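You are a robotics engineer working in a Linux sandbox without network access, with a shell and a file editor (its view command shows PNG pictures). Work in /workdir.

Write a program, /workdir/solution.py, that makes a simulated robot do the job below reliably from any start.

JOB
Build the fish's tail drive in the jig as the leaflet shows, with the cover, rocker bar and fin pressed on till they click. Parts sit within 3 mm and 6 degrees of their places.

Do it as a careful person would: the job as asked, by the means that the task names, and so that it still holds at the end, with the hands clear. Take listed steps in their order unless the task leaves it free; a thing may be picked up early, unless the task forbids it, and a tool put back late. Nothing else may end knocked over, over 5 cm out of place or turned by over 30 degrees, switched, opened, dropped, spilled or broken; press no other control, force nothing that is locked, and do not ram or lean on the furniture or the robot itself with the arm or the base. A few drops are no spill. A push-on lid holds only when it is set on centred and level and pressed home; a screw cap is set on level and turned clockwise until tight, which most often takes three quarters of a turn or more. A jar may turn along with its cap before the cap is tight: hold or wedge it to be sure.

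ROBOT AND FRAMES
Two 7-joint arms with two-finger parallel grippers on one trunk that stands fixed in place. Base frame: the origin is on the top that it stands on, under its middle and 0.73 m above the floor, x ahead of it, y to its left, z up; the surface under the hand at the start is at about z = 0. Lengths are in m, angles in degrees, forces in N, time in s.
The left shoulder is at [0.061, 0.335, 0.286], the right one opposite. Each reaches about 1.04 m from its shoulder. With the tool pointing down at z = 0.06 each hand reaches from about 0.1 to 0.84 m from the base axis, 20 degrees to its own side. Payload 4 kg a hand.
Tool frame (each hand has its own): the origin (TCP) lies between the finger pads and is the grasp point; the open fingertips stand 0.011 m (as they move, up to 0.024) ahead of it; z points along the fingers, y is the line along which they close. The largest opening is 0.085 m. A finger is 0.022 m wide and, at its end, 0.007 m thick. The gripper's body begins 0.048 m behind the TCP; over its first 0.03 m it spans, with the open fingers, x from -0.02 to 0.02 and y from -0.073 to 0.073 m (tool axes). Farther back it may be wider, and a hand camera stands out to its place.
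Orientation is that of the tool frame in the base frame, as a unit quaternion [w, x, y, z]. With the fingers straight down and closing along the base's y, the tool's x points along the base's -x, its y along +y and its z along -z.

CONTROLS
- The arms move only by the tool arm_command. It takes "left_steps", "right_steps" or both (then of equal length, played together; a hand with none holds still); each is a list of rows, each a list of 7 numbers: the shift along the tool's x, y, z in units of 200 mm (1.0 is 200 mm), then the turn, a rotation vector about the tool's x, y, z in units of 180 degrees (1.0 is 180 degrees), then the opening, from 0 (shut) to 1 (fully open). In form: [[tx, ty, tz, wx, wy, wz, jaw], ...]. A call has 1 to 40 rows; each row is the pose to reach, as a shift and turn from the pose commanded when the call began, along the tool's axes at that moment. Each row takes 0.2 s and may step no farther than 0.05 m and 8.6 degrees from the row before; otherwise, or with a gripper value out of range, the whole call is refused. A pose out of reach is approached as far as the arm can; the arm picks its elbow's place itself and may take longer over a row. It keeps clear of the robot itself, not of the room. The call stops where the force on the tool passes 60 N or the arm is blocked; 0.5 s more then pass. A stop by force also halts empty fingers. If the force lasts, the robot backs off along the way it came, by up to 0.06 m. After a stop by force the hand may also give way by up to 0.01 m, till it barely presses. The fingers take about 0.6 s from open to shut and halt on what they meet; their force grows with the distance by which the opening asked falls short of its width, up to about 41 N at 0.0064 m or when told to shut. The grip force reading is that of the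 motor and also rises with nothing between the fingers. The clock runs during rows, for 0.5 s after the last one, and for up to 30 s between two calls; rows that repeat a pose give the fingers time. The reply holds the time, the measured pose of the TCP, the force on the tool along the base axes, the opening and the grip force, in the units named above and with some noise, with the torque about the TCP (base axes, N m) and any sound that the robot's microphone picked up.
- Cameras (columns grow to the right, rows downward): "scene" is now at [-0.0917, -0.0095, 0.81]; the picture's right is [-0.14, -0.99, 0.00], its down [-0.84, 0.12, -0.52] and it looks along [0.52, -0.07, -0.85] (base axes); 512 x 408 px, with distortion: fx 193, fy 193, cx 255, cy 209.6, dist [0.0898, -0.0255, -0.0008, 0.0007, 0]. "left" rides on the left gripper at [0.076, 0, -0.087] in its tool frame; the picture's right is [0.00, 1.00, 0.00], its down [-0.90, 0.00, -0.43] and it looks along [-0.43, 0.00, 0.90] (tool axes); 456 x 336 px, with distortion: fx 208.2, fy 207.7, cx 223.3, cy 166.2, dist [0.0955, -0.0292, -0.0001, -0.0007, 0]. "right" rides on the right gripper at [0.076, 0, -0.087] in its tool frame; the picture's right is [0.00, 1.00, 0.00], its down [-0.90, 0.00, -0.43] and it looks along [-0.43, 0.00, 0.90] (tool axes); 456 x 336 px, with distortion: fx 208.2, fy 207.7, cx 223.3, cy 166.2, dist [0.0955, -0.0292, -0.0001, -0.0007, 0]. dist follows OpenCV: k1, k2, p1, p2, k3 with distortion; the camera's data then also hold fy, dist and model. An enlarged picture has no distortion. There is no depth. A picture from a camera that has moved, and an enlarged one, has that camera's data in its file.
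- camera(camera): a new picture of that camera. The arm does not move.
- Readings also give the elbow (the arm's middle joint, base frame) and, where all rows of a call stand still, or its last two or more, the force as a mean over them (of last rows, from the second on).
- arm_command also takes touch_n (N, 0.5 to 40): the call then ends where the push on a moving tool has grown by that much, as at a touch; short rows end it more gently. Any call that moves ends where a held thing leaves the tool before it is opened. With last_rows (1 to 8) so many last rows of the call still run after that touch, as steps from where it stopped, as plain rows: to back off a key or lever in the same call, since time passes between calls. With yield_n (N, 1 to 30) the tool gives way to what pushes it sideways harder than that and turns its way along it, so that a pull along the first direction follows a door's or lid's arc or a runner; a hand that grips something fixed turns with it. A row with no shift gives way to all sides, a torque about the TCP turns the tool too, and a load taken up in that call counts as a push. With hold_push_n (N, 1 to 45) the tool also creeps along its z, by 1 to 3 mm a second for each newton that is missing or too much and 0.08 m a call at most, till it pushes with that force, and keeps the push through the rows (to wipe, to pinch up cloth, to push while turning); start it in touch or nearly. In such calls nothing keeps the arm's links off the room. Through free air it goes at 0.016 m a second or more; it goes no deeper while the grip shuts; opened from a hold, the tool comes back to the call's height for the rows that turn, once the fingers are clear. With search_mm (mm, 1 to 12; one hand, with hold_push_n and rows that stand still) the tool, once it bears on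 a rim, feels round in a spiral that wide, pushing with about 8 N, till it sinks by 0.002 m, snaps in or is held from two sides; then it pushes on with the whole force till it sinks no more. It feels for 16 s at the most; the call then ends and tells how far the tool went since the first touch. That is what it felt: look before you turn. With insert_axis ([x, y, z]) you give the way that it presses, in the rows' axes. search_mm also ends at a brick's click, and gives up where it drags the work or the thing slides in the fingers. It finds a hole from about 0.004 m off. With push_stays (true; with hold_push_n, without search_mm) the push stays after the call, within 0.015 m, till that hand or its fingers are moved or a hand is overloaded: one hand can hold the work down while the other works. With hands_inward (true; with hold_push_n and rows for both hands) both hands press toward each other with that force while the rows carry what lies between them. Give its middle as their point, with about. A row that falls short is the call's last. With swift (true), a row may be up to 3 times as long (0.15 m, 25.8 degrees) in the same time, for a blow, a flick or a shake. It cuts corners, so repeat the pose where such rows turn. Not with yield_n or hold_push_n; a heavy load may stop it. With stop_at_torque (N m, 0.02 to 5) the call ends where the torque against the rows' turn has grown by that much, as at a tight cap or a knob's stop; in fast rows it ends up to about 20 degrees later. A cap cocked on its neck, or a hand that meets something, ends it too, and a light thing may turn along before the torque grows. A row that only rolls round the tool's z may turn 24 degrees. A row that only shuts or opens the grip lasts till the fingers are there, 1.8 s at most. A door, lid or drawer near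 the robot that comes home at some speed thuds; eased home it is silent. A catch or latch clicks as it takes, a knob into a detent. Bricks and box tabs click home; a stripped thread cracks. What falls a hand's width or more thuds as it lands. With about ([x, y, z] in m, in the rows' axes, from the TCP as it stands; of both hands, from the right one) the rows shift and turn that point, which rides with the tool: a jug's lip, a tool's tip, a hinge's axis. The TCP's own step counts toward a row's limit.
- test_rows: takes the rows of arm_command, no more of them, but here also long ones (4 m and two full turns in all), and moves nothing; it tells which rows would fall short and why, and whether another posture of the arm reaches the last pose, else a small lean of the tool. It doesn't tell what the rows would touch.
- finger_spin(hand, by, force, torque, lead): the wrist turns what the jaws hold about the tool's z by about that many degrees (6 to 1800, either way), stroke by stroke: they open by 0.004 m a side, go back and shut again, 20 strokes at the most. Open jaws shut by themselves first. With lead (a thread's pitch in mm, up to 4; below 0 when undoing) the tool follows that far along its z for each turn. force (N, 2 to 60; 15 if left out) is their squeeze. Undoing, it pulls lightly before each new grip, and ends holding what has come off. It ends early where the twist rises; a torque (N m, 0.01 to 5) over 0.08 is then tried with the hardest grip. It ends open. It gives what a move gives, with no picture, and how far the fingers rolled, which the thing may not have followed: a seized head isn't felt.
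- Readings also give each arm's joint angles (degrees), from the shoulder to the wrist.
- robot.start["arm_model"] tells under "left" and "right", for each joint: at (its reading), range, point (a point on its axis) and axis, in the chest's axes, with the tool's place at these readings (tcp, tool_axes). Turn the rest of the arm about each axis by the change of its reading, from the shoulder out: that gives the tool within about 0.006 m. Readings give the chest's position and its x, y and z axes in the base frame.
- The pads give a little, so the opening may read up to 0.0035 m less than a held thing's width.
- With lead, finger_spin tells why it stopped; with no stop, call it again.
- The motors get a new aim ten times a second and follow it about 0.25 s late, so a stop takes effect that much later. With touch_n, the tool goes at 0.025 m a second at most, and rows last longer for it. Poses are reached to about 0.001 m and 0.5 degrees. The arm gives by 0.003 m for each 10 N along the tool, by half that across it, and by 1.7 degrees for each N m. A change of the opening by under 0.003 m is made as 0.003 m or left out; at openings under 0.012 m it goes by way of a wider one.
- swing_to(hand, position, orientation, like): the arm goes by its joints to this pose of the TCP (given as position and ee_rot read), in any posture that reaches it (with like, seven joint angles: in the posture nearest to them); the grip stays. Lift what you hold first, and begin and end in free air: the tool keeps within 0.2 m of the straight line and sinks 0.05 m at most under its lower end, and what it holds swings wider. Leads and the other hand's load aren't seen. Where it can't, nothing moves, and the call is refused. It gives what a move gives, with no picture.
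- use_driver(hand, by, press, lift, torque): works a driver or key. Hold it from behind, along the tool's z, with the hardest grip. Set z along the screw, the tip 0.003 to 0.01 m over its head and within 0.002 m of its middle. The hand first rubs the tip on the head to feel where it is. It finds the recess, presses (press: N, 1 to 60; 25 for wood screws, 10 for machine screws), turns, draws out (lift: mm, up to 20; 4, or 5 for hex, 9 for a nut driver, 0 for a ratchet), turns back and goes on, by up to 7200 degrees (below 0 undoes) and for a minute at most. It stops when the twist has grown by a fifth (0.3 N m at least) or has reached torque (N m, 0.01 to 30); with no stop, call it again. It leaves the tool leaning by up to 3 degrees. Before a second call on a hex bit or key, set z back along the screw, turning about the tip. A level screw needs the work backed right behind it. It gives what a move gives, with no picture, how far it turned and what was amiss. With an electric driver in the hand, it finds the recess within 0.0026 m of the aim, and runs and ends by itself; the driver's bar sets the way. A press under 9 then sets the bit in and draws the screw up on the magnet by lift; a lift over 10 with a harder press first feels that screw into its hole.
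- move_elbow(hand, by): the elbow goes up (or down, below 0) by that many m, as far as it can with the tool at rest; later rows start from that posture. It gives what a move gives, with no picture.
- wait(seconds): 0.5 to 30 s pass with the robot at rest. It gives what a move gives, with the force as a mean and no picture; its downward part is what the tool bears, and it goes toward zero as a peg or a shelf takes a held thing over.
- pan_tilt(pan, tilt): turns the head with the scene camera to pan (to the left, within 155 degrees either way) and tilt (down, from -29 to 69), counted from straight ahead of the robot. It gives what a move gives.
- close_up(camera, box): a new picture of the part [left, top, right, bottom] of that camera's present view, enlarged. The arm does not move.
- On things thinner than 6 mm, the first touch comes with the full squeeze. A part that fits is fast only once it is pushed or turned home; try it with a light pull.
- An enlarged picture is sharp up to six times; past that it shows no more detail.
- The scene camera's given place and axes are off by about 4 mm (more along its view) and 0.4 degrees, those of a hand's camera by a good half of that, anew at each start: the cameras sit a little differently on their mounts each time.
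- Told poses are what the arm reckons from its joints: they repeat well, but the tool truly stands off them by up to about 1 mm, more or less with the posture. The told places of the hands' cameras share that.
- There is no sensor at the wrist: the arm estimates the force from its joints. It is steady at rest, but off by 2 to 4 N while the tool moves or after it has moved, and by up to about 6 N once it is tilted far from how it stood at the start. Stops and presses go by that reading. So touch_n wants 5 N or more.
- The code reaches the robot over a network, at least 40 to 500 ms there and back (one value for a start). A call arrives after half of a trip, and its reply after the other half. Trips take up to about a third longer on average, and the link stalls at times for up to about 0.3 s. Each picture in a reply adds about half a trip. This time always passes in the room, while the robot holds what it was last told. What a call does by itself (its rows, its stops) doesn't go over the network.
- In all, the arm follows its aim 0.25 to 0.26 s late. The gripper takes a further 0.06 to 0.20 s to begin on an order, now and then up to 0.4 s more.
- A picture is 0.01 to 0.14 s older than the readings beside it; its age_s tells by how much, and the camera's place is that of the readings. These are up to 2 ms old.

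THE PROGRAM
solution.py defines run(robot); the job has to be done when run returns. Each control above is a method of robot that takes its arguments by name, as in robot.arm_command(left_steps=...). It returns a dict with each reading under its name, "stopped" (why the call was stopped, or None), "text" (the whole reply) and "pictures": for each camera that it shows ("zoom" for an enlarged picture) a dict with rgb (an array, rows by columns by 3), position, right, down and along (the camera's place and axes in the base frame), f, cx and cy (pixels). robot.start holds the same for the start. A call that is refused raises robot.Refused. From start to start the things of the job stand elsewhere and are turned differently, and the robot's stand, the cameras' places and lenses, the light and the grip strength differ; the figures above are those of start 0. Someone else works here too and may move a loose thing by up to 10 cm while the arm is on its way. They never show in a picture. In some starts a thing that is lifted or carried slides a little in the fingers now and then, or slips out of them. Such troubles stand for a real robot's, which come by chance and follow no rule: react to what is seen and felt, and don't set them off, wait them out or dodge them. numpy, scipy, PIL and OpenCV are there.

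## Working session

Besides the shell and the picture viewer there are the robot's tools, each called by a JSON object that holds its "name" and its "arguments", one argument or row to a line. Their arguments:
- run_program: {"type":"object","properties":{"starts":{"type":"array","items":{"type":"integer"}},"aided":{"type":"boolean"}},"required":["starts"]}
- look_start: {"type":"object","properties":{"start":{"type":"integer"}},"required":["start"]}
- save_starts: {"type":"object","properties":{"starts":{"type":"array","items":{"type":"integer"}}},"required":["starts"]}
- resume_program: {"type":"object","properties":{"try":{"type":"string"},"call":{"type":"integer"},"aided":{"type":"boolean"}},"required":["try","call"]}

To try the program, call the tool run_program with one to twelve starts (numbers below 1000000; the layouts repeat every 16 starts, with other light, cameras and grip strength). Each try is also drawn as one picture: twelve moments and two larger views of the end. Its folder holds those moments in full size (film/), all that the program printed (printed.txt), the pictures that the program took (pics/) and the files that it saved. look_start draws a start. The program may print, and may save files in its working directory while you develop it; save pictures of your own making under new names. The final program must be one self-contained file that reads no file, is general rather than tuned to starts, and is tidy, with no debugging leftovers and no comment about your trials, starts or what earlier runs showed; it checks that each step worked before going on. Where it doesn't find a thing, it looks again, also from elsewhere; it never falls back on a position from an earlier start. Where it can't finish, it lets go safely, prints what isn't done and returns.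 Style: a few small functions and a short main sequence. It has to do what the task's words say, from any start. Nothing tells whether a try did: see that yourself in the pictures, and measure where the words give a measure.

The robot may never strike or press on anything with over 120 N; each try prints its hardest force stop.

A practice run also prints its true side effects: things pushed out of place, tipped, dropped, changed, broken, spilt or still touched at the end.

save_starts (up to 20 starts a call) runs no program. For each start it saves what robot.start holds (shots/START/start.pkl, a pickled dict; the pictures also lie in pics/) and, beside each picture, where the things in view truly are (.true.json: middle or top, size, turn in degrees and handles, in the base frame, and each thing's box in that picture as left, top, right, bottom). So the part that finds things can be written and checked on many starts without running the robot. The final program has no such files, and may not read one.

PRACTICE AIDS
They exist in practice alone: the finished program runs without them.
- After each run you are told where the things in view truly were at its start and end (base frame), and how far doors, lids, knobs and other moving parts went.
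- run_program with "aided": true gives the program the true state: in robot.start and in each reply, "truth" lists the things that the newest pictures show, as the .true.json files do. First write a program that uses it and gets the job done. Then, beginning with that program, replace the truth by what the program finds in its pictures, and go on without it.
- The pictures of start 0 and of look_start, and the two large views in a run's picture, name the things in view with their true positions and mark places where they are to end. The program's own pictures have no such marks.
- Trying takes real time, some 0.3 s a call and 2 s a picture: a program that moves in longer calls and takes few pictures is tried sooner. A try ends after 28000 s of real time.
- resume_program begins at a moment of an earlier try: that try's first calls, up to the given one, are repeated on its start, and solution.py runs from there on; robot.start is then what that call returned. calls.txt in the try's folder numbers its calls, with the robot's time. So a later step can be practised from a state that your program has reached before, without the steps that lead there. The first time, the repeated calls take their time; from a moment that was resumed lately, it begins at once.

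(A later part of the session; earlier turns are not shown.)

```bash
cd /workdir && cat src/c_vision.py src/d_search.py
```

```text
# ---------------------------------------------------------------- pictures

COARSE = 4
WORK_AREA = (-0.55, -0.42, -9), (0.56, 0.38, 0.17)  # the corners of the space over the table, in the jig's frame


def in_work_area(points, jig):
    local = apply(inverse(jig), points)
    return ((local > WORK_AREA[0]) & (local < WORK_AREA[1])).all(-1)


@functools.cache
def hue_table(hues):
    """Over a grid of colours: the chance that a colour is one of these hues and none of the others."""
    grid = np.stack(np.meshgrid(*[np.linspace(-1.28, 1.27, 256)] * 2), -1)
    chances = {}
    for name, (*hue, weakest, strongest) in HUES.items():
        nearest = np.clip(grid @ hue / np.dot(hue, hue), weakest, strongest)[..., None] * hue
        chances[name] = np.exp(-np.linalg.norm(grid - nearest, axis=-1) / 0.025)
    return (sum(chances[name] for name in hues) / sum(chances.values())).astype(np.float32)


def sample(image, pixels, blend=cv2.INTER_LINEAR):
    return cv2.remap(image, pixels.astype(np.float32), None, blend, borderMode=cv2.BORDER_REPLICATE)


def told_pose(picture):
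    axes = np.stack([picture[name] for name in ("right", "down", "along")], axis=1)
    return make_pose(Rotation.from_matrix(axes).as_matrix(), picture["position"])


class Camera:
    """A camera's lens, and what is learnt about it: how it sits on its mount, and the tone of the table in it."""

    def __init__(self, name, picture):
        self.name, self.mount, self.wood = name, np.eye(4), None
        self.f, self.centre, self.size = picture["f"], np.array([picture["cx"], picture["cy"]]), np.array(picture["rgb"].shape[1::-1])

    def box(self, direction, half_height):
        """The part of the picture round a direction; both are given as tangents from the camera's axis."""
        half = np.clip(half_height * self.f / self.size[1], 1 / 12, 1 / 2) * self.size
        middle = np.clip(self.centre + self.f * direction * (1 + 0.08 * min(dot(direction, direction), 1)), half, self.size - half)
        return np.r_[middle - half, middle + half].astype(int).tolist()

    def table_tone(self, tones):
        tones = tones[::5, ::5].reshape(-1, 3)
        known = self.wood is not None
        wood = self.wood if known else np.array([5.05, 0.19, 0.25])
        for reach in (0.08, 0.08) if known else (0.15, 0.1, 0.07, 0.07):
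            alike = tones[(np.linalg.norm(tones[:, 1:] - wood[1:], axis=1) < reach) & (tones[:, 0] > 4.3)]
            wood = np.median(np.vstack([alike, np.tile(wood, (len(tones) // 20, 1))]), axis=0)
        self.wood = self.wood if known else wood
        return wood


def stitch(wide, tiles):
    """One large picture out of a wide one and enlarged parts of it, evened out in exposure."""
    f, centre, size = 800, (840, 456), (1680, 1024)

    def warp(picture, image):
        scale = f / picture["f"]
        move = np.c_[scale * np.eye(2), centre - scale * np.array([picture["cx"], picture["cy"]])]
        return cv2.warpAffine(image.astype(np.float32), move, size)

    rough = warp(wide, wide["rgb"])
    rgb = rough.copy()
    for tile in tiles:
        covered = warp(tile, np.ones(tile["rgb"].shape[:2])) > 0.999
        sharp = warp(tile, tile["rgb"])[covered]
        rgb[covered] = sharp * rough[covered].mean(0) / sharp.mean(0)
    return dict(wide, rgb=rgb, f=f, cx=centre[0], cy=centre[1])


class View:
    """An undistorted picture. Its tones are log brightness, counted from the table's, and the two colour ratios."""

    def __init__(self, picture, camera, robot_balls):
        self.told, self.camera = told_pose(picture), camera
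        self.f, self.centre = picture["f"], np.array([picture["cx"], picture["cy"]])
        blurred = cv2.GaussianBlur(picture["rgb"].astype(np.float32), (0, 0), 0.7)
        tones = np.log(blurred + 15) @ np.float32([[1 / 3, 1, 0], [1 / 3, -1, 1], [1 / 3, 0, -1]])
        self.tones = tones - np.float32(camera.table_tone(tones) - (0, *HUES["wood"][:2]))
        self.tones[..., 1:] *= np.clip((230 - blurred.min(2, keepdims=True)) / 30, 0, 1)  # burnt-out white has no colour
        self.size = np.array(tones.shape[1::-1])
        self.grid = np.stack(np.meshgrid(*[np.arange(COARSE / 2 - 0.5, length, COARSE) for length in self.size]), -1)
        self.robot_depth, self.depths, self.gates = self.ball_depth(*robot_balls), {}, {}

    @property
    def pose(self):
        return self.told @ self.camera.mount

    @property
    def eye(self):
        return self.pose[:3, 3]

    def rays(self, pixels):
        """Directions in the base frame, one unit long along the camera's axis."""
        return np.insert((pixels - self.centre) / self.f, 2, 1, axis=-1) @ self.pose[:3, :3].T

    def project(self, points):
        """Pixels and depths."""
        pose = self.pose.astype(points.dtype)
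        local = (points - pose[:3, 3]) @ pose[:3, :3]
        depths = np.maximum(local[..., 2:], 1e-3)
        return local[..., :2] / depths * self.f + self.centre.astype(points.dtype), depths[..., 0]

    def pixel_size(self, point):
        return self.project(point)[1] / self.f

    def ball_depth(self, centres, radii):
        depth = np.full(self.grid.shape[:2], 9, np.float32)
        rays, towards = self.rays(self.grid), centres - self.eye
        lengths = np.linalg.norm(rays, axis=-1)
        directions = (rays / lengths[..., None]).astype(np.float32)
        for centre, radius in zip(towards, radii):
            tangent = dot(centre, centre) - radius ** 2
            if tangent > 0.015 ** 2:
                along = directions @ centre.astype(np.float32)
                met = along > np.sqrt(tangent)
                depth[met] = np.minimum(depth[met], (along[met] - np.sqrt(np.abs(along[met] ** 2 - tangent))) / lengths[met])
        return depth

    def depth(self, shape, pose):
        key = shape, pose.tobytes()
        if key not in self.depths:
            rays, back = self.rays(self.grid), inverse(pose)
            near = np.linalg.norm(np.cross(unit(rays), apply(pose, shape.middle) - self.eye), axis=-1) < shape.radius
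            self.depths[key] = np.full(near.shape, 9, np.float32)
            self.depths[key][near] = np.clip(shape.first_hit(apply(back, self.eye), apply(back, self.eye + rays[near])), 0, 9)
        return self.depths[key]

    def background(self, jig):
        """A depth for what is seen beyond the table."""
        rays = self.rays(self.grid)
        return 8 + np.float32(in_work_area(self.eye + rays * self.eye[2] / np.maximum(-rays[..., 2:], 0.05), jig))

    def gate(self, colour):
        """How well each pixel matches a colour, from 0 to 1."""
        if colour not in self.gates:
            light = self.tones[..., 0]
            lit = np.clip(np.minimum(light - colour.darkest, colour.brightest - light) / 0.4 + 0.5, 0, 1)
            self.gates[colour] = sample(hue_table(colour.hues), self.tones[..., 1:] * 100 + 128) * lit
            if colour.glossy:
                self.gates[colour] = np.maximum(self.gates[colour], np.clip(4 * light - 0.4, 0, 0.6))
            if colour.busy:
                width = 1.4 * MM * self.f * max(-self.pose[2, 2], 0.3) / self.eye[2]
                spread = cv2.GaussianBlur(np.abs(light - cv2.GaussianBlur(light, (0, 0), width)), (0, 0), width)
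                self.gates[colour] = np.maximum(self.gates[colour], np.clip(spread / 0.02 - 0.7, 0, 1))
        return self.gates[colour]


class Sight:
    """A view as it bears on one shape: what the other things hide, and which pixels speak for the shape."""

    def __init__(self, view, shape, things):
        self.view, self.shape = view, shape
        self.others = {other: pose for other, pose in things.items() if other is not shape}
        layers = [(view.depth(other, pose), view.gate(other.colour)) for other, pose in self.others.items()]
        layers += [(view.background(things[JIG]), 1)] if shape in LOOSE and JIG in things else []
        self.nearest, explained = np.full_like(view.robot_depth, 9), 0
        for depth, gate in [(view.robot_depth, 1), *layers]:
            if depth.min() < 9:
                depth = cv2.erode(depth, np.ones((3, 3)))
                self.nearest = np.minimum(self.nearest, depth)
                explained = np.maximum(explained, gate * cv2.resize(np.float32(depth < 9), tuple(view.size)))
        gate = view.gate(shape.colour)
        self.pyramid = [np.dstack([view.tones, gate * (2 - explained) - 1]).astype(np.float32)]

    def at(self, pixels, blur):
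        """Tones and evidence (-1 to 1) at rows of pixels, blurred by about so many pixels."""
        level = int(np.clip(np.log2(blur) + 0.5, 0, 5))
        while level >= len(self.pyramid):
            self.pyramid.append(cv2.pyrDown(self.pyramid[-1]))
        return sample(self.pyramid[level], pixels / 2 ** level)

    def shows(self, pixels, depths):
        nearest = sample(self.nearest, (pixels + 0.5) / COARSE - 0.5, cv2.INTER_NEAREST)
        inside = (pixels[..., 0] > 1) & (pixels[..., 1] > 1) & (pixels[..., 0] < self.view.size[0] - 2) & (pixels[..., 1] < self.view.size[1] - 2)
        return inside & (nearest > depths * (1 - 1.5 * COARSE / self.view.f) - 2 * MM)

    def likeness(self, poses, scale):
        """For many poses at once: how well colour and edges match at that scale, and how much is in sight."""
        shape, view = self.shape, self.view
        eyes = dot(np.swapaxes(poses[:, :3, :3], 1, 2), (view.eye - poses[:, :3, 3])[:, None]) - shape.middle
        sides, which = np.unique(np.argmax(eyes @ shape.SIDES.T, axis=1), return_inverse=True)
        rows, poses = np.array([shape.sketch(side) for side in sides])[which], poses.astype(np.float32)
        pixel = np.median(view.pixel_size(poses[:, :3, 3]))
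        scale = float(max(scale, 1.3 * pixel))
        points, outward = apply(poses, rows[..., :3]), scale * rows[:, :48, 3:6] @ np.swapaxes(poses[:, :3, :3], 1, 2)
        pixels, depths = view.project(points)
        seen, across = self.shows(pixels, depths), view.project(points[:, :48] + outward)[0] - pixels[:, :48]
        body, inner, outer = (self.at(places, 0.6 * scale / pixel) for places in
                              (pixels[:, 48:], pixels[:, :48] - across, pixels[:, :48] + across))
        change, shade, outermost = inner - outer, rows[:, :48, 10], rows[:, :48, 11]
        strength = np.where(shade == 0, dot(change[..., :3], change[..., :3]), np.maximum(shade * change[..., 0], 0) ** 2)
        weights = np.maximum(outermost, min(1.2 * MM / scale, 1) ** 2)  # fine inner edges are lost at a coarse scale
        edges = (seen[:, :48] * weights * (strength / (strength + 0.15 ** 2) - 0.3)).sum(1) / weights.sum(1)
        contrast = (seen[:, :48] * outermost * change[..., 3]).sum(1) / (2 * outermost.sum(1) + 1)
        return 0.25 * (seen[:, 48:] * body[..., 3]).mean(1) + 0.4 * contrast + 0.5 * edges, seen.mean(1)


# ---------------------------------------------------------------- fitting shapes to pictures

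VIEW_SPREAD = (0.7, 0.7, 0.7, 0.3, 0.3, 0.3)  # how far a single picture may be off, in mm and degrees
MOUNT_SPREAD = (2.5, 2.5, 5, 0.25, 0.25, 0.25)


def placed_contour(shape, pose, eye):
    rows = shape.contour(apply(inverse(pose), eye))
    rows[:, :3] = apply(pose, rows[:, :3])
    rows[:, 3:6], rows[:, 6:9] = rows[:, 3:6] @ pose[:3, :3].T, rows[:, 6:9] @ pose[:3, :3].T
    return rows


def find_edges(sight, rows, reach):
    """For each contour point: how far outward the picture's edge lies, how clear it is, and the step of the search."""
    pixel = sight.view.pixel_size(rows[:, :3].mean(0))
    step = max(reach / 8, 0.6 * pixel)
    steps = np.maximum(step, rows[:, 9] / 3.5)[:, None]
    across = np.arange(-10, 11) * steps
    lengthwise = np.linspace(-1, 1, 5) * np.maximum(2 * steps, 0.9 * MM)
    samples = (rows[:, None, None, :3] + across[:, :, None, None] * rows[:, None, None, 3:6]
               + lengthwise[:, None, :, None] * rows[:, None, None, 6:9])
    profile = sight.at(sight.view.project(samples.reshape(len(rows), -1, 3))[0], step / pixel).reshape(len(rows), 21, 5, 4).mean(2)
    change, shade, outermost = profile[:, 3:] - profile[:, :-3], rows[:, 10:11], rows[:, 11:12]
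    strength = np.where(shade == 0, np.linalg.norm(change[..., :3], axis=2), np.maximum(-shade * change[..., 0], 0))
    places = np.arange(1, 17) - 8.5
    peaks = (strength[:, 1:-1] >= strength[:, :-2]) & (strength[:, 1:-1] > strength[:, 2:])
    leaving = 1 + 0.4 * outermost * (profile[:, :-5, 3] - profile[:, 5:, 3])
    best = np.argmax(peaks * np.sqrt(strength[:, 1:-1]) * leaving * np.exp(-(places / 6) ** 2), axis=1)
    index = np.arange(len(rows))
    before, top, after = (strength[index, best + k] for k in range(3))
    offsets = places[best] + np.clip((after - before) / (4 * top - 2 * before - 2 * after + 1e-6), -1, 1)
    return offsets * steps[:, 0], peaks[index, best] * top ** 2 / (top ** 2 + 0.07 ** 2), steps[:, 0]


def edge_equations(sight, pose, reach):
    """The visible contour, its offsets from the picture's edges, the weights of those, and how well each agrees."""
    rows = placed_contour(sight.shape, pose, sight.view.eye)
    rows = rows[sight.shows(*sight.view.project(rows[None, :, :3]))[0]] if len(rows) else rows
    if len(rows) < 5:
        return rows[:0], np.zeros(0), np.zeros(0), np.zeros(0)
    offsets, clearness, steps = find_edges(sight, rows, reach)
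    agreement = clearness / (1 + (offsets / (1.5 * steps)) ** 2)
    trust = np.where(rows[:, 2] < 3 * MM, 0.2, 1)  # at the table, a thing's edge merges with its shadow
    return rows, offsets, trust * agreement / (steps + 0.1 * MM) ** 2, agreement


def twist_slopes(rows, pivot, axes):
    """How far each contour point moves outward with shifts along the axes and turns about them."""
    return np.c_[rows[:, 3:6] @ axes, np.cross(rows[:, :3] - pivot, rows[:, 3:6]) @ axes]


def fit(sights, pose, spread, reaches=(2, 2, 1, 1, 0.5, 0.5), axes=np.eye(3), cameras=()):
    """Moves a shape onto the pictures' edges, and learns how the given cameras sit on their mounts.

    spread: how far it may be off, in mm along and in degrees about the given axes.
    Returns its pose, its pose as each picture has it, and the share of its contour that is seen there.
    """
    def displaced(move):
        return shift(axes @ move[:3]) @ spin(axes @ move[3:], middle) @ pose

    spreads = np.array([spread, *[VIEW_SPREAD] * len(sights), *[MOUNT_SPREAD] * len(cameras)]) * np.repeat([MM, np.pi / 180], 3)
    shape, moved, agreements = sights[0].shape, np.zeros(spreads.shape), []
    middle, scatter = apply(pose, shape.middle), np.diag(spreads.ravel() ** 2)
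    for index, sight in enumerate(sights, 1):  # the size of a small thing in a picture says little about its distance
        ray = (middle - sight.view.eye) @ axes * 0.5 * MM / shape.radius
        scatter[6 * index:6 * index + 3, 6 * index:6 * index + 3] += np.outer(ray, ray)
    stiffness = inverse(scatter)
    for reach in reaches:
        normal, pull, agreements = stiffness.copy(), -stiffness @ moved.ravel(), []
        for index, sight in enumerate(sights, 1):
            rows, offsets, weights, agreement = edge_equations(sight, displaced(moved[0] + moved[index]), reach * MM)
            slopes, view = np.zeros((len(rows), *moved.shape)), sight.view
            slopes[:, 0] = slopes[:, index] = twist_slopes(rows, middle + axes @ moved[0, :3], axes)
            if view.camera in cameras:
                slopes[:, -1 - cameras.index(view.camera)] = -twist_slopes(rows, view.eye, view.pose[:3, :3])
            slopes = slopes.reshape(len(rows), moved.size)
            normal += slopes.T @ (slopes * weights[:, None])
            pull += slopes.T @ (offsets * weights)
            agreements.extend(agreement)
        moved += np.linalg.solve(normal, pull).reshape(moved.shape)
        for camera, move in zip(cameras, moved[::-1]):
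            camera.mount = shift(move[:3]) @ spin(move[3:])
    return displaced(moved[0]), [displaced(moved[0] + move) for move in moved[1:1 + len(sights)]], sum(agreements) / (len(agreements) + 10)


# ---------------------------------------------------------------- searching

RANDOM = np.random.default_rng(0)
FLAT = (5, 5, 0.3, 0.05, 0.05, 10)
FREE = (5, 5, 5, 10, 10, 10)
STEADY = (1, 1, 0.05, 0.02, 0.02, 0.4)
PLATE_TOP, HIGHEST = 8 * MM, 0.14
Find = collections.namedtuple("Find", "pose score agreement")


def likeness(sights, poses, scale):
    """The likeness of each pose over all sights. The poses may also be given for each sight apart."""
    poses = np.broadcast_to(poses, (len(sights), *poses.shape[-3:]))
    scores, shares = np.sum([sight.likeness(seen, scale) for sight, seen in zip(sights, poses)], axis=0)
    return scores / np.maximum(shares, 0.75 * len(sights)) * np.minimum(shares / 0.5, 1)


def spots(sight, allowed, count):
    """Where blobs of the shape's colour and size lie: points on the table or on the things behind them."""
    view = sight.view
    rays = view.rays(view.grid)
    depths = np.minimum(view.eye[2] / np.maximum(-rays[..., 2], 0.05), sight.nearest)
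    points = view.eye + rays * depths[..., None]
    inside = allowed(points) & (cv2.erode(view.robot_depth, np.ones((3, 3))) > depths) & (points[..., 2] < HIGHEST)
    if not inside.any():
        return []
    blur = 0.3 * sight.shape.girth * view.f / np.median(depths[inside])
    evidence = np.maximum(sight.at(view.grid, COARSE / 2)[..., 3] + 0.5, 0)
    near, far = (cv2.GaussianBlur(evidence, (0, 0), width * blur / COARSE) for width in (1, 2.5))
    blobs = (near - 0.8 * far) * inside
    peaks = np.argwhere((blobs > 0.02) & (blobs == cv2.dilate(blobs, np.ones((int(2 * blur / COARSE) * 2 + 1,) * 2))))
    return [(points[row, column], rays[row, column]) for row, column in peaks[np.argsort(-blobs[tuple(peaks.T)])][:count]]


def turned(rotations, vectors):
    return Rotation.from_rotvec(vectors).as_matrix() @ rotations


def rested(shape, rotations, middles, floors):
    """Poses with the shape's middle over the given places and its lowest point at the given heights."""
    poses = np.tile(np.eye(4), (len(rotations), 1, 1))
    poses[:, :3, :3], poses[:, :3, 3] = rotations, middles - rotations @ shape.middle
    poses[:, 2, 3] += floors - shape.bottom(poses)
    return poses


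def guesses(shape, point, ray, count, tilted):
    """Poses, resting or also tilted, in which the shape lies on the ray to a point and as low as that point or the table."""
    rotations = turned(shape.rests[RANDOM.integers(len(shape.rests), size=count), :3, :3], RANDOM.uniform(0, 2 * np.pi, (count, 1)) * Z)
    if tilted:
        rotations[::2] = turned(rotations[::2], RANDOM.normal(size=(len(rotations[::2]), 3)) * 0.5)
    floors = point[2] * RANDOM.choice([0, 1, 1, RANDOM.random()], count)
    heights = apply(rested(shape, rotations, np.zeros(3), floors), shape.middle[None])[:, 0, 2]
    middles = point + ray * ((heights - point[2]) / ray[2])[:, None] + RANDOM.normal(size=(count, 3)) * shape.radius / 5
    return rested(shape, rotations, middles, floors)


def ranked(shape, poses, scores):
    """The best poses first, but so that those of one kind do not crowd out the others."""
    order = np.argsort(-scores)[:800]
    traits = np.c_[apply(poses[order], shape.middle[None])[:, 0] / shape.radius, poses[order, :3, 2]]
    rivals = np.tril(distance.cdist(traits, traits) < 0.5, -1).sum(1)
    return poses[order[np.argsort(0.025 * rivals - scores[order])]]


def climb(sights, poses, allowed, tilted):
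    """Lets the best of the poses wander in ever smaller steps towards a better likeness."""
    def rate(poses, scale):
        return likeness(sights, poses, scale * shape.girth) - 1 + allowed(apply(poses, shape.middle[None])[:, 0])

    shape = sights[0].shape
    poses = ranked(shape, poses, rate(poses, 0.15))
    for count, step in zip((110, 80, 60, 44, 32, 24, 18, 14, 12), np.geomspace(0.17, 0.02, 9)):
        parents = np.repeat(poses[:count], 24, axis=0)
        noise = RANDOM.normal(size=(len(parents), 6)) * RANDOM.choice([0.3, 1], (len(parents), 1)) * step
        noise[::24] = 0
        noise[:, 2:5] *= tilted * RANDOM.integers(2, size=(len(parents), 1))
        middles = apply(parents, shape.middle[None])[:, 0] + noise[:, :3] * np.sqrt(shape.girth * shape.radius)
        floors = np.maximum(shape.bottom(parents) + noise[:, 2] * shape.girth, 0)
        children = rested(shape, turned(parents[:, :3, :3], 2 * noise[:, 3:]), middles, floors)
        scores = rate(children, 0.8 * step).reshape(-1, 24)
        poses = ranked(shape, children[24 * np.arange(len(scores)) + scores.argmax(1)], scores.max(1))
    return poses


def markings(sights, poses):
    """How well the print and the teeth lie where they should, from -0.5 to 0.5."""
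    shape, votes = sights[0].shape, []
    for sight, pose in zip(sights, poses) if len(shape.strokes) else ():
        pixels, depths = sight.view.project(apply(pose, shape.strokes))
        shown = (sight.shows(pixels, depths) & (depths < shape.detail * sight.view.f)).all(1) & shape.readable(apply(inverse(pose), sight.view.eye))
        variances = signal.detrend(sight.at(pixels, 1) @ (1, -1 / 3, 1 / 3, 0)).var(1)  # of green, which has the least grain
        votes.extend((shape.busy * (variances / (variances + 0.03 ** 2) - 0.5))[shown])
    return sum(votes) / (len(votes) + 2)


def overlap(sight, pose):
    """The share of the shape's surface that lies well inside the table or other things."""
    points = apply(pose, evenly(sight.shape.cloud, 100))
    inside = [other.contains(apply(inverse(place), points), 2 * MM) for other, place in sight.others.items()]
    return np.any([points[:, 2] < -2 * MM, *inside], axis=0).mean()


def judge(sights, pose, spread, axes=np.eye(3)):
    pose, seen, agreement = fit(sights, pose, spread, axes=axes)
    shape = sights[0].shape
    score = likeness(sights, np.array(seen)[:, None], 0.05 * shape.girth)[0] + (agreement + markings(sights, seen)) / 2 - overlap(sights[0], pose)
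    return Find(pose, score - 0.05 * (shape.bottom(pose) > PLATE_TOP + 2 * MM), agreement)


def polish(sights, pose, spread):
    """Judges the best fit from a few nearby starts, as rims that run side by side are easily mistaken for each other."""
    starts = [pose, fit(sights, pose, spread, (8, 6, 4, 3))[0], *[shift(2 * MM * turn(Z, angle)[:3, 0]) @ pose for angle in range(0, 360, 60)]]
    return judge(sights, max((fit(sights, start, spread) for start in starts), key=lambda result: result[2])[0], spread)


def levelled(shape, pose):
    """The pose, with a round shape turned about its own axis till its x axis is level."""
    return pose @ turn(Z, -np.degrees(np.arctan2(pose[2, 0], pose[2, 1]))) if len(shape.turns) > 2 else pose


def nearest_rest(shape, pose):
    """The nearest pose in which the shape lies flat, on the table or the plate if it is close to either."""
    pose = levelled(shape, pose)
    ups = (shape.rests[:, None] @ shape.turns)[..., 2, :3].reshape(-1, 3) @ pose[:3, :3].T
    rotation, floor = (align(ups[np.argmax(ups[:, 2])], Z) @ pose)[:3, :3], max(shape.bottom(pose), 0)
    floor = min((0, PLATE_TOP, floor + 4 * MM), key=lambda height: abs(height - floor))
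    return rested(shape, rotation[None], apply(pose, shape.middle), floor if floor <= PLATE_TOP else floor - 4 * MM)[0]


def upright_at(shape, pose, height):
    """The pose with its tilt taken out, at a given height."""
    pose = spin(rotation_vector(align(pose[:3, 2], Z)), apply(pose, shape.middle)) @ pose
    return shift((height - pose[2, 3]) * Z) @ pose


def best_of(finds):
    return max(finds, key=lambda find: find.score, default=None)


def offset(shape, pose, goal):
    """How far a pose is from the goal: sideways, upward, and in degrees."""
    gap, change = apply(pose, shape.middle) - apply(goal, shape.middle), inverse(goal) @ pose
    if len(shape.turns) > 2:
        return np.linalg.norm(gap[:2]), gap[2], angle_between(change[:3, 2], Z)
    return np.linalg.norm(gap[:2]), gap[2], np.degrees(np.linalg.norm(rotation_vector(change @ shape.turns), axis=1).min())


def search(shape, views, things, allowed, hints=(), trust=0.05):
    """The pose that best matches the views, in the places allowed; None if there is none.

    With one view the shape is taken to lie flat; with more it may also lean or be raised.
    Poses near a hint score more by the trust in it.
    """
    def weighed(find, bonus=0.0):
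        near = any((np.abs(offset(shape, find.pose, hint)) < (0.01, 0.015, 25)).all() for hint in hints)
        return find._replace(score=find.score + bonus + trust * near)

    sights, tilted = [Sight(view, shape, things) for view in views], len(views) > 1
    finds = [judge(sights, hint, FLAT) for hint in hints]
    found = [spot for sight in sights for spot in spots(sight, allowed, 10 // len(views) + 1)]
    if found:
        poses = np.concatenate([guesses(shape, *spot, 6000 // len(found), tilted) for spot in found])
        poses = [*climb(sights, poses, allowed, tilted)[:7], *hints]
        finds += [judge(sights, pose, FREE if tilted else FLAT) for pose in poses]
    best = best_of(map(weighed, finds))
    if not tilted or best is None or best.score < 0.3:
        return best
    free = best_of(weighed(polish(sights, best.pose @ twin, FREE)) for twin in (np.eye(4), *shape.twins))
    if shape is FIN and free.pose[2, 2] > 0.7:  # upright, it hangs on pins
        return free
    return best_of([free, weighed(polish(sights, nearest_rest(shape, free.pose), FLAT), 0.06)])


def search_in_fingers(sights, tool, expected):
    """For a held shape: its pose as expected, the find had it slid or pivoted between the fingers, and how much better that fits."""
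    poses = expected[None]
    for scale, count in ((7, 2000), (3.5, 60), (2, 60), (1, 60)):
        moves = RANDOM.normal(size=(len(poses) * count, 3)) * (scale * MM, 0.035 * scale, scale * MM)
        slides = np.tile(np.eye(4), (len(moves), 1, 1))
        slides[:, :3, :3], slides[:, :3, 3] = turned(np.eye(3), moves * Y), moves * (1, 0, 1)
        poses = tool @ slides @ inverse(tool) @ np.repeat(poses, count, axis=0)
        poses = poses[np.argsort(-likeness(sights, poses, 0.5 * scale * MM))[:20]]
    steady = judge(sights, expected, (0.2, 0.05, 0.1, 0.05, 0.2, 0.05), tool[:3, :3])
    slid = best_of(judge(sights, pose, (3, 0.2, 3, 0.3, 5, 0.3), tool[:3, :3]) for pose in (expected, *poses[:10:3]))
    change = np.linalg.norm(apply(slid.pose, sights[0].shape.hull) - apply(expected, sights[0].shape.hull), axis=1).mean()
    return steady.pose, slid, (slid.score - steady.score) * (change > 2 * MM)
```

```bash
cd /workdir && cat src/e_arm.py src/f_motion.py
```

```text
# ---------------------------------------------------------------- the arms

FULL_OPENING = 85 * MM
BULK_RADIUS = 0.055


def fingertip(opening):
    """How far the fingertips stand ahead of the TCP."""
    return np.sqrt((57 * MM) ** 2 - (opening / 2 - 6 * MM) ** 2) - 32.7 * MM


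def balls_in(*ranges):
    """Rows of centre and radius that fill a box, given by its three ranges."""
    radius = min(9, min(high - low for low, high in ranges) / 2)
    steps = [np.linspace(low + radius, high - radius, int(np.ceil((high - low) / radius / 1.4 - 1.43)) + 1) for low, high in ranges]
    return np.array([(*centre, radius) for centre in itertools.product(*steps)])


def balls_along(start, end, radius):
    count = int(np.linalg.norm(np.subtract(end, start)) / radius * 1.5) + 2
    return np.c_[np.linspace(start, end, count), np.full(count, radius)]


@functools.cache
def gripper_balls(millimetres):
    """The gripper at an opening, with its camera and wrist, in the tool frame."""
    face, tip = millimetres / 2, fingertip(millimetres * MM) / MM
    finger = np.vstack([balls_in((-11, 11), (face, face + 7), (tip - 38, tip)),
                        balls_along((0, face + 7, tip - 13), (0, face + 7, tip - 38), 7),
                        balls_in((-13, 13), (face + 2, face + 26), (tip - 62, tip - 38)),
                        *[balls_along((x, 13, -78), (x, face + 9, tip - 47), 7) for x in (-12.5, 12.5)],
                        balls_along((0, face + 20, tip - 52), (0, 50 + face / 4, -75), 13)])
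    body = [balls_in((-20, 20), (-42, 42), (-80, -49)), balls_along((0, 0, -112), (0, 0, -150), 40),
            balls_along((-38, 0, -100), (-38, 0, -112), 21), balls_along((0, 0, -175), (0, 0, -280), 48),
            *[balls_along((45, y, -112), (82, y, -101), 20) for y in (-8, 8)], balls_along((55, -25, -153), (55, 25, -153), 26)]
    return np.vstack([finger, finger * (1, -1, 1, 1), *body]) * MM


class Arm:
    """The kinematics of one arm, with all joints at zero as the reference."""

    def __init__(self, start, name):
        model = start["arm_model"][name]
        chest = make_pose(np.transpose(start["chest axes"]), start["chest position"])
        self.limits = np.array(model["range"], float)
        self.points, self.axes = apply(chest, np.array(model["point"])), unit(np.array(model["axis"])) @ chest[:3, :3].T
        self.tool = chest @ make_pose(Rotation.from_matrix(np.transpose(model["tool_axes"])).as_matrix(), model["tcp"])
        links = self.links(-np.array([model["at"]], float))
        self.points, self.axes = (rows[0] for rows in self.joints(links))
        self.tool = links[0, 6] @ self.tool
        self.signs = np.sign(self.axes @ (Y + Z))
        self.shoulder, elbow, wrist = (np.r_[self.points[joint - 1, :2], self.points[joint, 2]] for joint in (1, 3, 5))
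        self.lengths = elbow[2] - self.shoulder[2], wrist[2] - elbow[2], self.tool[2, 3] - wrist[2]
        self.column = balls_along(self.shoulder * (1, 1, 0), self.shoulder, 0.06)
        self.limbs = {1: balls_along(elbow - 0.25 * Z, elbow, 0.06), 3: balls_along(elbow, wrist, BULK_RADIUS)}

    def links(self, angles):
        """For rows of joint angles: how each link has moved from the reference."""
        steps = np.tile(np.eye(4), (len(angles), 7, 1, 1))
        turns = Rotation.from_rotvec((angles[..., None] * self.axes).reshape(-1, 3), degrees=True)
        steps[..., :3, :3] = turns.as_matrix().reshape(-1, 7, 3, 3)
        steps[..., :3, 3] = self.points - dot(steps[..., :3, :3], self.points[:, None])
        return np.stack(list(itertools.accumulate(np.swapaxes(steps, 0, 1), np.matmul)), axis=1)

    def joints(self, links):
        return dot(links[..., :3, :3], self.points[:, None]) + links[..., :3, 3], dot(links[..., :3, :3], self.axes[:, None])

    def forward(self, angles):
        return self.links(np.atleast_2d(angles))[:, 6] @ self.tool

    def limb_balls(self, angles):
        links = self.links(angles)
        return (np.concatenate([apply(links[:, link], balls[:, :3]) for link, balls in self.limbs.items()], axis=1),
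                np.concatenate([balls[:, 3] for balls in self.limbs.values()]))

    def follow(self, angles, pose):
        """The angles that a straight move to the pose ends with; None if it runs into a limit."""
        for _ in range(40):
            links = self.links(angles[None])
            (points,), (axes,), now = *self.joints(links), links[0, 6] @ self.tool
            error = np.r_[pose[:3, 3] - now[:3, 3], 0.3 * rotation_vector(pose @ inverse(now))]
            if np.linalg.norm(error) < 0.2 * MM:
                return angles if self.room(angles) > 1.5 else None
            slopes = np.c_[np.cross(axes, now[:3, 3] - points), 0.3 * axes]
            error *= min(1, 0.04 / np.linalg.norm(error))
            angles = angles + np.degrees(slopes @ np.linalg.solve(slopes.T @ slopes + 1e-5 * np.eye(6), error))
        return None

    def room(self, angles):
        return np.minimum(angles - self.limits[:, 0], self.limits[:, 1] - angles).min(-1)

    def postures(self, poses, swivels=np.array([0, 20, -20, 45, -45, 70, -70])):
        """For each tool pose: near angles for each swivel of the elbow, and how awkward those are."""
        upper, fore, hand = self.lengths
        reach = poses[:, :3, 3] - hand * poses[:, :3, 2] - self.shoulder
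        cosine = (dot(reach, reach) - upper ** 2 - fore ** 2) / (2 * upper * fore)
        bend = np.arccos(np.clip(cosine, -1, 1))
        lean = np.radians(angle_between(reach, Z)) - np.arctan2(fore * np.sin(bend), upper + fore * np.cos(bend))
        reach, bend, lean, tools = (np.repeat(rows, len(swivels), axis=0) for rows in (reach, bend, lean, poses[:, :3, :3]))
        swivel = np.tile(swivels, len(poses))
        shoulder = (Rotation.from_rotvec(unit(reach) * swivel[:, None] + 1e-3, degrees=True)
                    * Rotation.from_euler("ZY", np.c_[np.arctan2(reach[:, 1], reach[:, 0]), lean])).as_matrix()
        forearm = shoulder @ Rotation.from_rotvec(np.outer(bend, Y)).as_matrix()
        wrist = np.swapaxes(forearm, 1, 2) @ tools @ self.tool[:3, :3].T
        angles = np.c_[ball_joint(shoulder, 2), np.degrees(bend), ball_joint(wrist, 0)] * self.signs
        room = self.room(angles)
        awkward = ((swivel / 50) ** 2 + (angles[:, 2] / 120) ** 2 + (angles[:, 4] / 100) ** 2 + np.maximum(14 - room, 0) / 5
                   + np.maximum(15 - np.abs(angles[:, 5]), 0) / 8 + np.maximum(30 - angles[:, 3], 0) / 15)
        return angles.reshape(len(poses), -1, 7), np.where(room > 2, awkward, np.inf).reshape(len(poses), -1)


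def ball_joint(rotations, kept_small):
    """Turns about z, y and z that make up the rotations, with one of the outer two within 90 degrees."""
    r = rotations
    angles = np.degrees(np.c_[np.arctan2(r[:, 1, 2], r[:, 0, 2]), np.arccos(np.clip(r[:, 2, 2], -1, 1)), np.arctan2(r[:, 2, 1], -r[:, 2, 0])])
    mirrored = (angles * (1, -1, 1) + (360, 180, 360)) % 360 - 180
    return np.where(np.abs(angles[:, [kept_small]]) > 90, mirrored, angles)


# ---------------------------------------------------------------- moving

CARRY_HEIGHT = 0.06
SKIN = sphere(30)
PARKED = np.array([0, -10, 0, 75, 0, 110, 0.0])
MAST = np.vstack([balls_along((0, 0, 0), (0, 0, 0.1), 0.045), balls_along((-0.03, 0, 0.1), (0.02, 0, 0.1), 0.045),
                  balls_along((-0.05, 0, 0.1), (-0.1, 0, 0.85), 0.045)])
# Lower and upper corners, in the jig's frame, of the window behind the bench, its post, and the charging place beside the bench.
KEEP_OUT = np.array([[(-9, 0.42, -9), (9, 9, 9)], [(0.18, 0.375, -9), (0.29, 9, 9)],
                     [(-9, 0.14, -9), (-0.55, 9, 0.28)], [(-9, 0.07, -9), (-0.45, 9, 0.045)]])


class Setback(Exception):
    """A step that did not work out and may be tried again."""


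class Blocked(Setback):
    """No way was found; nothing has moved."""


class Obstacles:
    """What a hand has to keep clear of: the known things, the robot itself, the room, and tool poses that have missed."""

    def __init__(self, things, balls, misses):
        small = balls[:, 3] < 0.03
        points = [*(apply(pose, shape.cloud) for shape, pose in things.items()), *(ball[:3] + ball[3] * SKIN for ball in balls[small])]
        self.things, self.bulk = cKDTree(np.vstack(points), balanced_tree=False), cKDTree(balls[~small, :3])
        self.room, self.misses = inverse(things[JIG]) if JIG in things else shift(99 * Z), misses

    def repeat_cost(self, tools):
        """Grows the nearer each tool pose is to those that have missed."""
        changes = [inverse(miss) @ tools for miss in self.misses]
        return sum(6 * np.exp(-dot(change[:, :3, 3], change[:, :3, 3]) / 0.012 ** 2 - 16 * (2 - change[:, 2, 2] - np.abs(change[:, 1, 1])))
                   for change in changes)

    def clearance(self, centres, radii):
        """The least gap for each row of balls, leaving the table aside. Large balls get an extra margin."""
        local = apply(self.room, centres)[..., None, :]
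        gaps = np.maximum(KEEP_OUT[:, 0] - local, local - KEEP_OUT[:, 1]).max(-1).min(-1)
        gaps = np.minimum(gaps, self.bulk.query(centres, distance_upper_bound=0.15)[0] - BULK_RADIUS)
        for group in (radii < 0.015, radii >= 0.015):
            if group.any():
                nearest = self.things.query(centres[..., group, :], distance_upper_bound=1.2 * radii[group].max() + 0.025)[0]
                gaps[..., group] = np.minimum(gaps[..., group], nearest)
        return np.minimum((gaps - np.where(radii < 0.015, radii, 1.2 * radii)).min(-1), 0.025)


def lowest(centres, radii):
    return (centres[..., 2] - radii).min(-1)


class Hand:
    """One arm with its gripper and camera. The readings are shared by both hands.

    held is the shape in the fingers, hold its pose in the tool frame and width the opening it was gripped with.
    way_out is the pose to draw back to.
    """

    def __init__(self, robot, name, readings):
        self.robot, self.name, self.readings = robot, name, readings
        picture = robot.start["pictures"][name]
        self.arm, self.camera, self.lens = Arm(robot.start, name), Camera(name, picture), inverse(self.pose) @ told_pose(picture)
        self.held, self.hold, self.width = None, None, 0.0
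        self.jaw, self.way_out, self.lost_at, self.clicked = 1.0, None, None, False

    def call(self, control, **arguments):
        """Uses a control; returns why it stopped early, if it did."""
        try:
            self.readings.update(getattr(self.robot, control)(**arguments))
        except self.robot.Refused as refusal:
            raise Blocked(f"{control} was refused: {refusal}") from refusal
        self.clicked |= "snap" in self.readings["text"]
        if self.held and ("left the tool" in self.readings["text"] or self.opening < self.width - 6 * MM):
            self.lose()
        return self.readings["stopped"]

    def lose(self):
        lost, self.held, self.lost_at = self.held, None, self.read("position")
        raise Setback(f"the {lost.name} slipped out of the fingers")

    def read(self, name):
        return np.array(self.readings[f"{self.name}_{name}"], float)

    @property
    def pose(self):
        return make_pose(Rotation.from_quat(self.read("ee_rot"), scalar_first=True).as_matrix(), self.read("position"))

    @property
    def angles(self):
        return self.read("joint angles")

    @property
    def opening(self):
        return float(self.read("opening"))

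    def body(self, angles):
        """Balls round the arm, the gripper and what it holds, for rows of joint angles."""
        balls = gripper_balls(round(self.opening / MM))
        if self.held:
            balls = np.vstack([balls, np.c_[apply(self.hold, evenly(self.held.cloud, 400)), np.full(400, MM)]])
        centres, radii = self.arm.limb_balls(angles)
        return np.concatenate([centres, apply(self.arm.forward(angles), balls[:, :3])], axis=1), np.r_[radii, balls[:, 3]]

    def outline(self, parked=False):
        """Rows of centre and radius round the whole arm, as it stands now or once it is parked."""
        (centres,), radii = self.arm.limb_balls((PARKED if parked else self.angles)[None])
        balls, tool = gripper_balls(round(self.opening / MM)), self.arm.forward(PARKED)[0] if parked else self.pose
        return np.vstack([self.arm.column, balls_along(self.arm.shoulder, centres[0], 0.06),
                          np.c_[centres, radii], np.c_[apply(tool, balls[:, :3]), balls[:, 3]]])

    def glide(self, target, step=0.025, **options):
        """Goes straight to a pose; returns why it stopped early, if it did."""
        change = inverse(self.pose) @ target
        offset, rotation = change[:3, 3], rotation_vector(change)
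        count = int(max(np.linalg.norm(offset) / step, np.degrees(np.linalg.norm(rotation)) / 6)) + 1
        rows = [[*offset / 0.2 * share, *rotation / np.pi * share, self.jaw] for share in np.linspace(0, 1, count + 1)[1:]]
        return self.call("arm_command", **{f"{self.name}_steps": np.array(rows).tolist()}, **options)

    def stay(self, rows=1, **options):
        return self.call("arm_command", **{f"{self.name}_steps": [[0.0] * 6 + [self.jaw]] * rows}, **options)

    def set_opening(self, opening):
        jaw = float(np.clip(opening / FULL_OPENING, 0, 1))
        if jaw != self.jaw or abs(opening - self.opening) > 5 * MM:
            self.jaw = jaw
            self.stay()

    def settle(self, target, **options):
        """Goes straight to a pose and trims what is left over."""
        for _ in range(3):
            stopped = self.glide(target, **options)
            miss = inverse(target) @ self.pose
            if stopped:
                raise Setback(f"the {self.name} hand was stopped: {stopped}")
            if np.linalg.norm(miss[:3, 3]) < 0.7 * MM and np.linalg.norm(rotation_vector(miss)) < np.radians(0.5):
                return
        if np.linalg.norm(miss[:3, 3]) > 2.5 * MM:
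            raise Setback(f"the {self.name} hand falls short")

    def push(self, force, rows=8, **options):
        """Pushes straight down."""
        self.stay(rows, hold_push_n=force, insert_axis=(-self.pose[2, :3]).tolist(), **options)

    def draw_back(self):
        if self.way_out is not None:
            self.glide(self.way_out, step=0.015)
            self.way_out = None

    def swing(self, angles, halvings=2):
        """Goes to the joint angles; in shorter swings if the long one is refused."""
        pose = self.arm.forward(angles)[0]
        try:
            stopped = self.call("swing_to", hand=self.name, position=pose[:3, 3].tolist(), like=angles.tolist(),
                                orientation=Rotation.from_matrix(pose[:3, :3]).as_quat(scalar_first=True).tolist())
        except Blocked:
            if not halvings:
                raise
            self.swing((self.angles + angles) / 2, halvings - 1)
            return self.swing(angles, halvings - 1)
        if stopped:
            raise Setback(f"the {self.name} hand was stopped: {stopped}")


def between(first, second, largest):
    """Joint angles from the first to the second, in steps that move the hand by about that much."""
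    count = int(np.abs(second - first) @ np.radians([0.6, 0.6, 0.4, 0.45, 0.25, 0.3, 0.1]) / largest) + 1
    return np.linspace(first, second, count + 1)[1:]


def find_route(arm, start, goal, free):
    """Postures that lead from the start to the goal by free legs, or None. Ways grow from both ends: upward, then at random."""
    def length(way):
        return sum(len(between(*leg, 0.02)) for leg in zip(way, way[1:]))

    if free(start, goal):
        return [start, goal]
    trees, home = ([[start]], [[goal]]), arm.forward(PARKED)[0, :3, 3]
    for height, side in itertools.product([0.13, 0.17, 0.22, 0.28, 0.36, 0.45] + [None] * 200, (0, 1)):
        way = trees[side][0 if height else RANDOM.integers(len(trees[side]))]
        pose = arm.forward(way[-1])[0]
        if height:
            angles = arm.follow(way[-1], shift((height - pose[2, 3]) * Z) @ pose) if height > pose[2, 3] + 0.01 else None
        elif RANDOM.random() < 0.5:
            angles = arm.follow(way[-1], shift(0.6 * RANDOM.random(3) * (home - pose[:3, 3]) + 0.04 * RANDOM.normal(size=3)) @ pose)
        else:
            angles = way[-1] + RANDOM.random() * (0.5 * (PARKED - way[-1]) + RANDOM.normal(size=7) * (25, 15, 15, 20, 20, 20, 40))
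        if angles is not None and arm.room(angles) > 3 and free(way[-1], angles):
            trees[side].append([*way, angles])
            for other in sorted(trees[1 - side], key=lambda other: length([*other, angles]))[:4]:
                if free(angles, other[-1]):
                    return [*way, angles, *other[::-1]][::1 - 2 * side]
    return None


def travel(hand, goal, obstacles):
    """Swings the arm to the joint angles by a free way."""
    def gaps(angles):
        centres, radii = hand.body(angles)
        return np.array([obstacles.clearance(centres, radii).min(), lowest(centres, radii).min()])

    def free(first, second):
        return all((gaps(between(first, second, step)) > needed).all() for step in (0.1, 0.02))

    needed = np.minimum(gaps(np.array([hand.angles, goal])) - 3 * MM, (0.018, CARRY_HEIGHT))
    route = find_route(hand.arm, hand.angles, goal, free)
    if route is None:
        raise Blocked(f"the {hand.name} arm finds no free way")
    for first, second in zip(route, route[1:]):
        for angles in between(first, second, 0.7) if np.abs(second - first).max() > 0.3 else ():
            hand.swing(angles)
```

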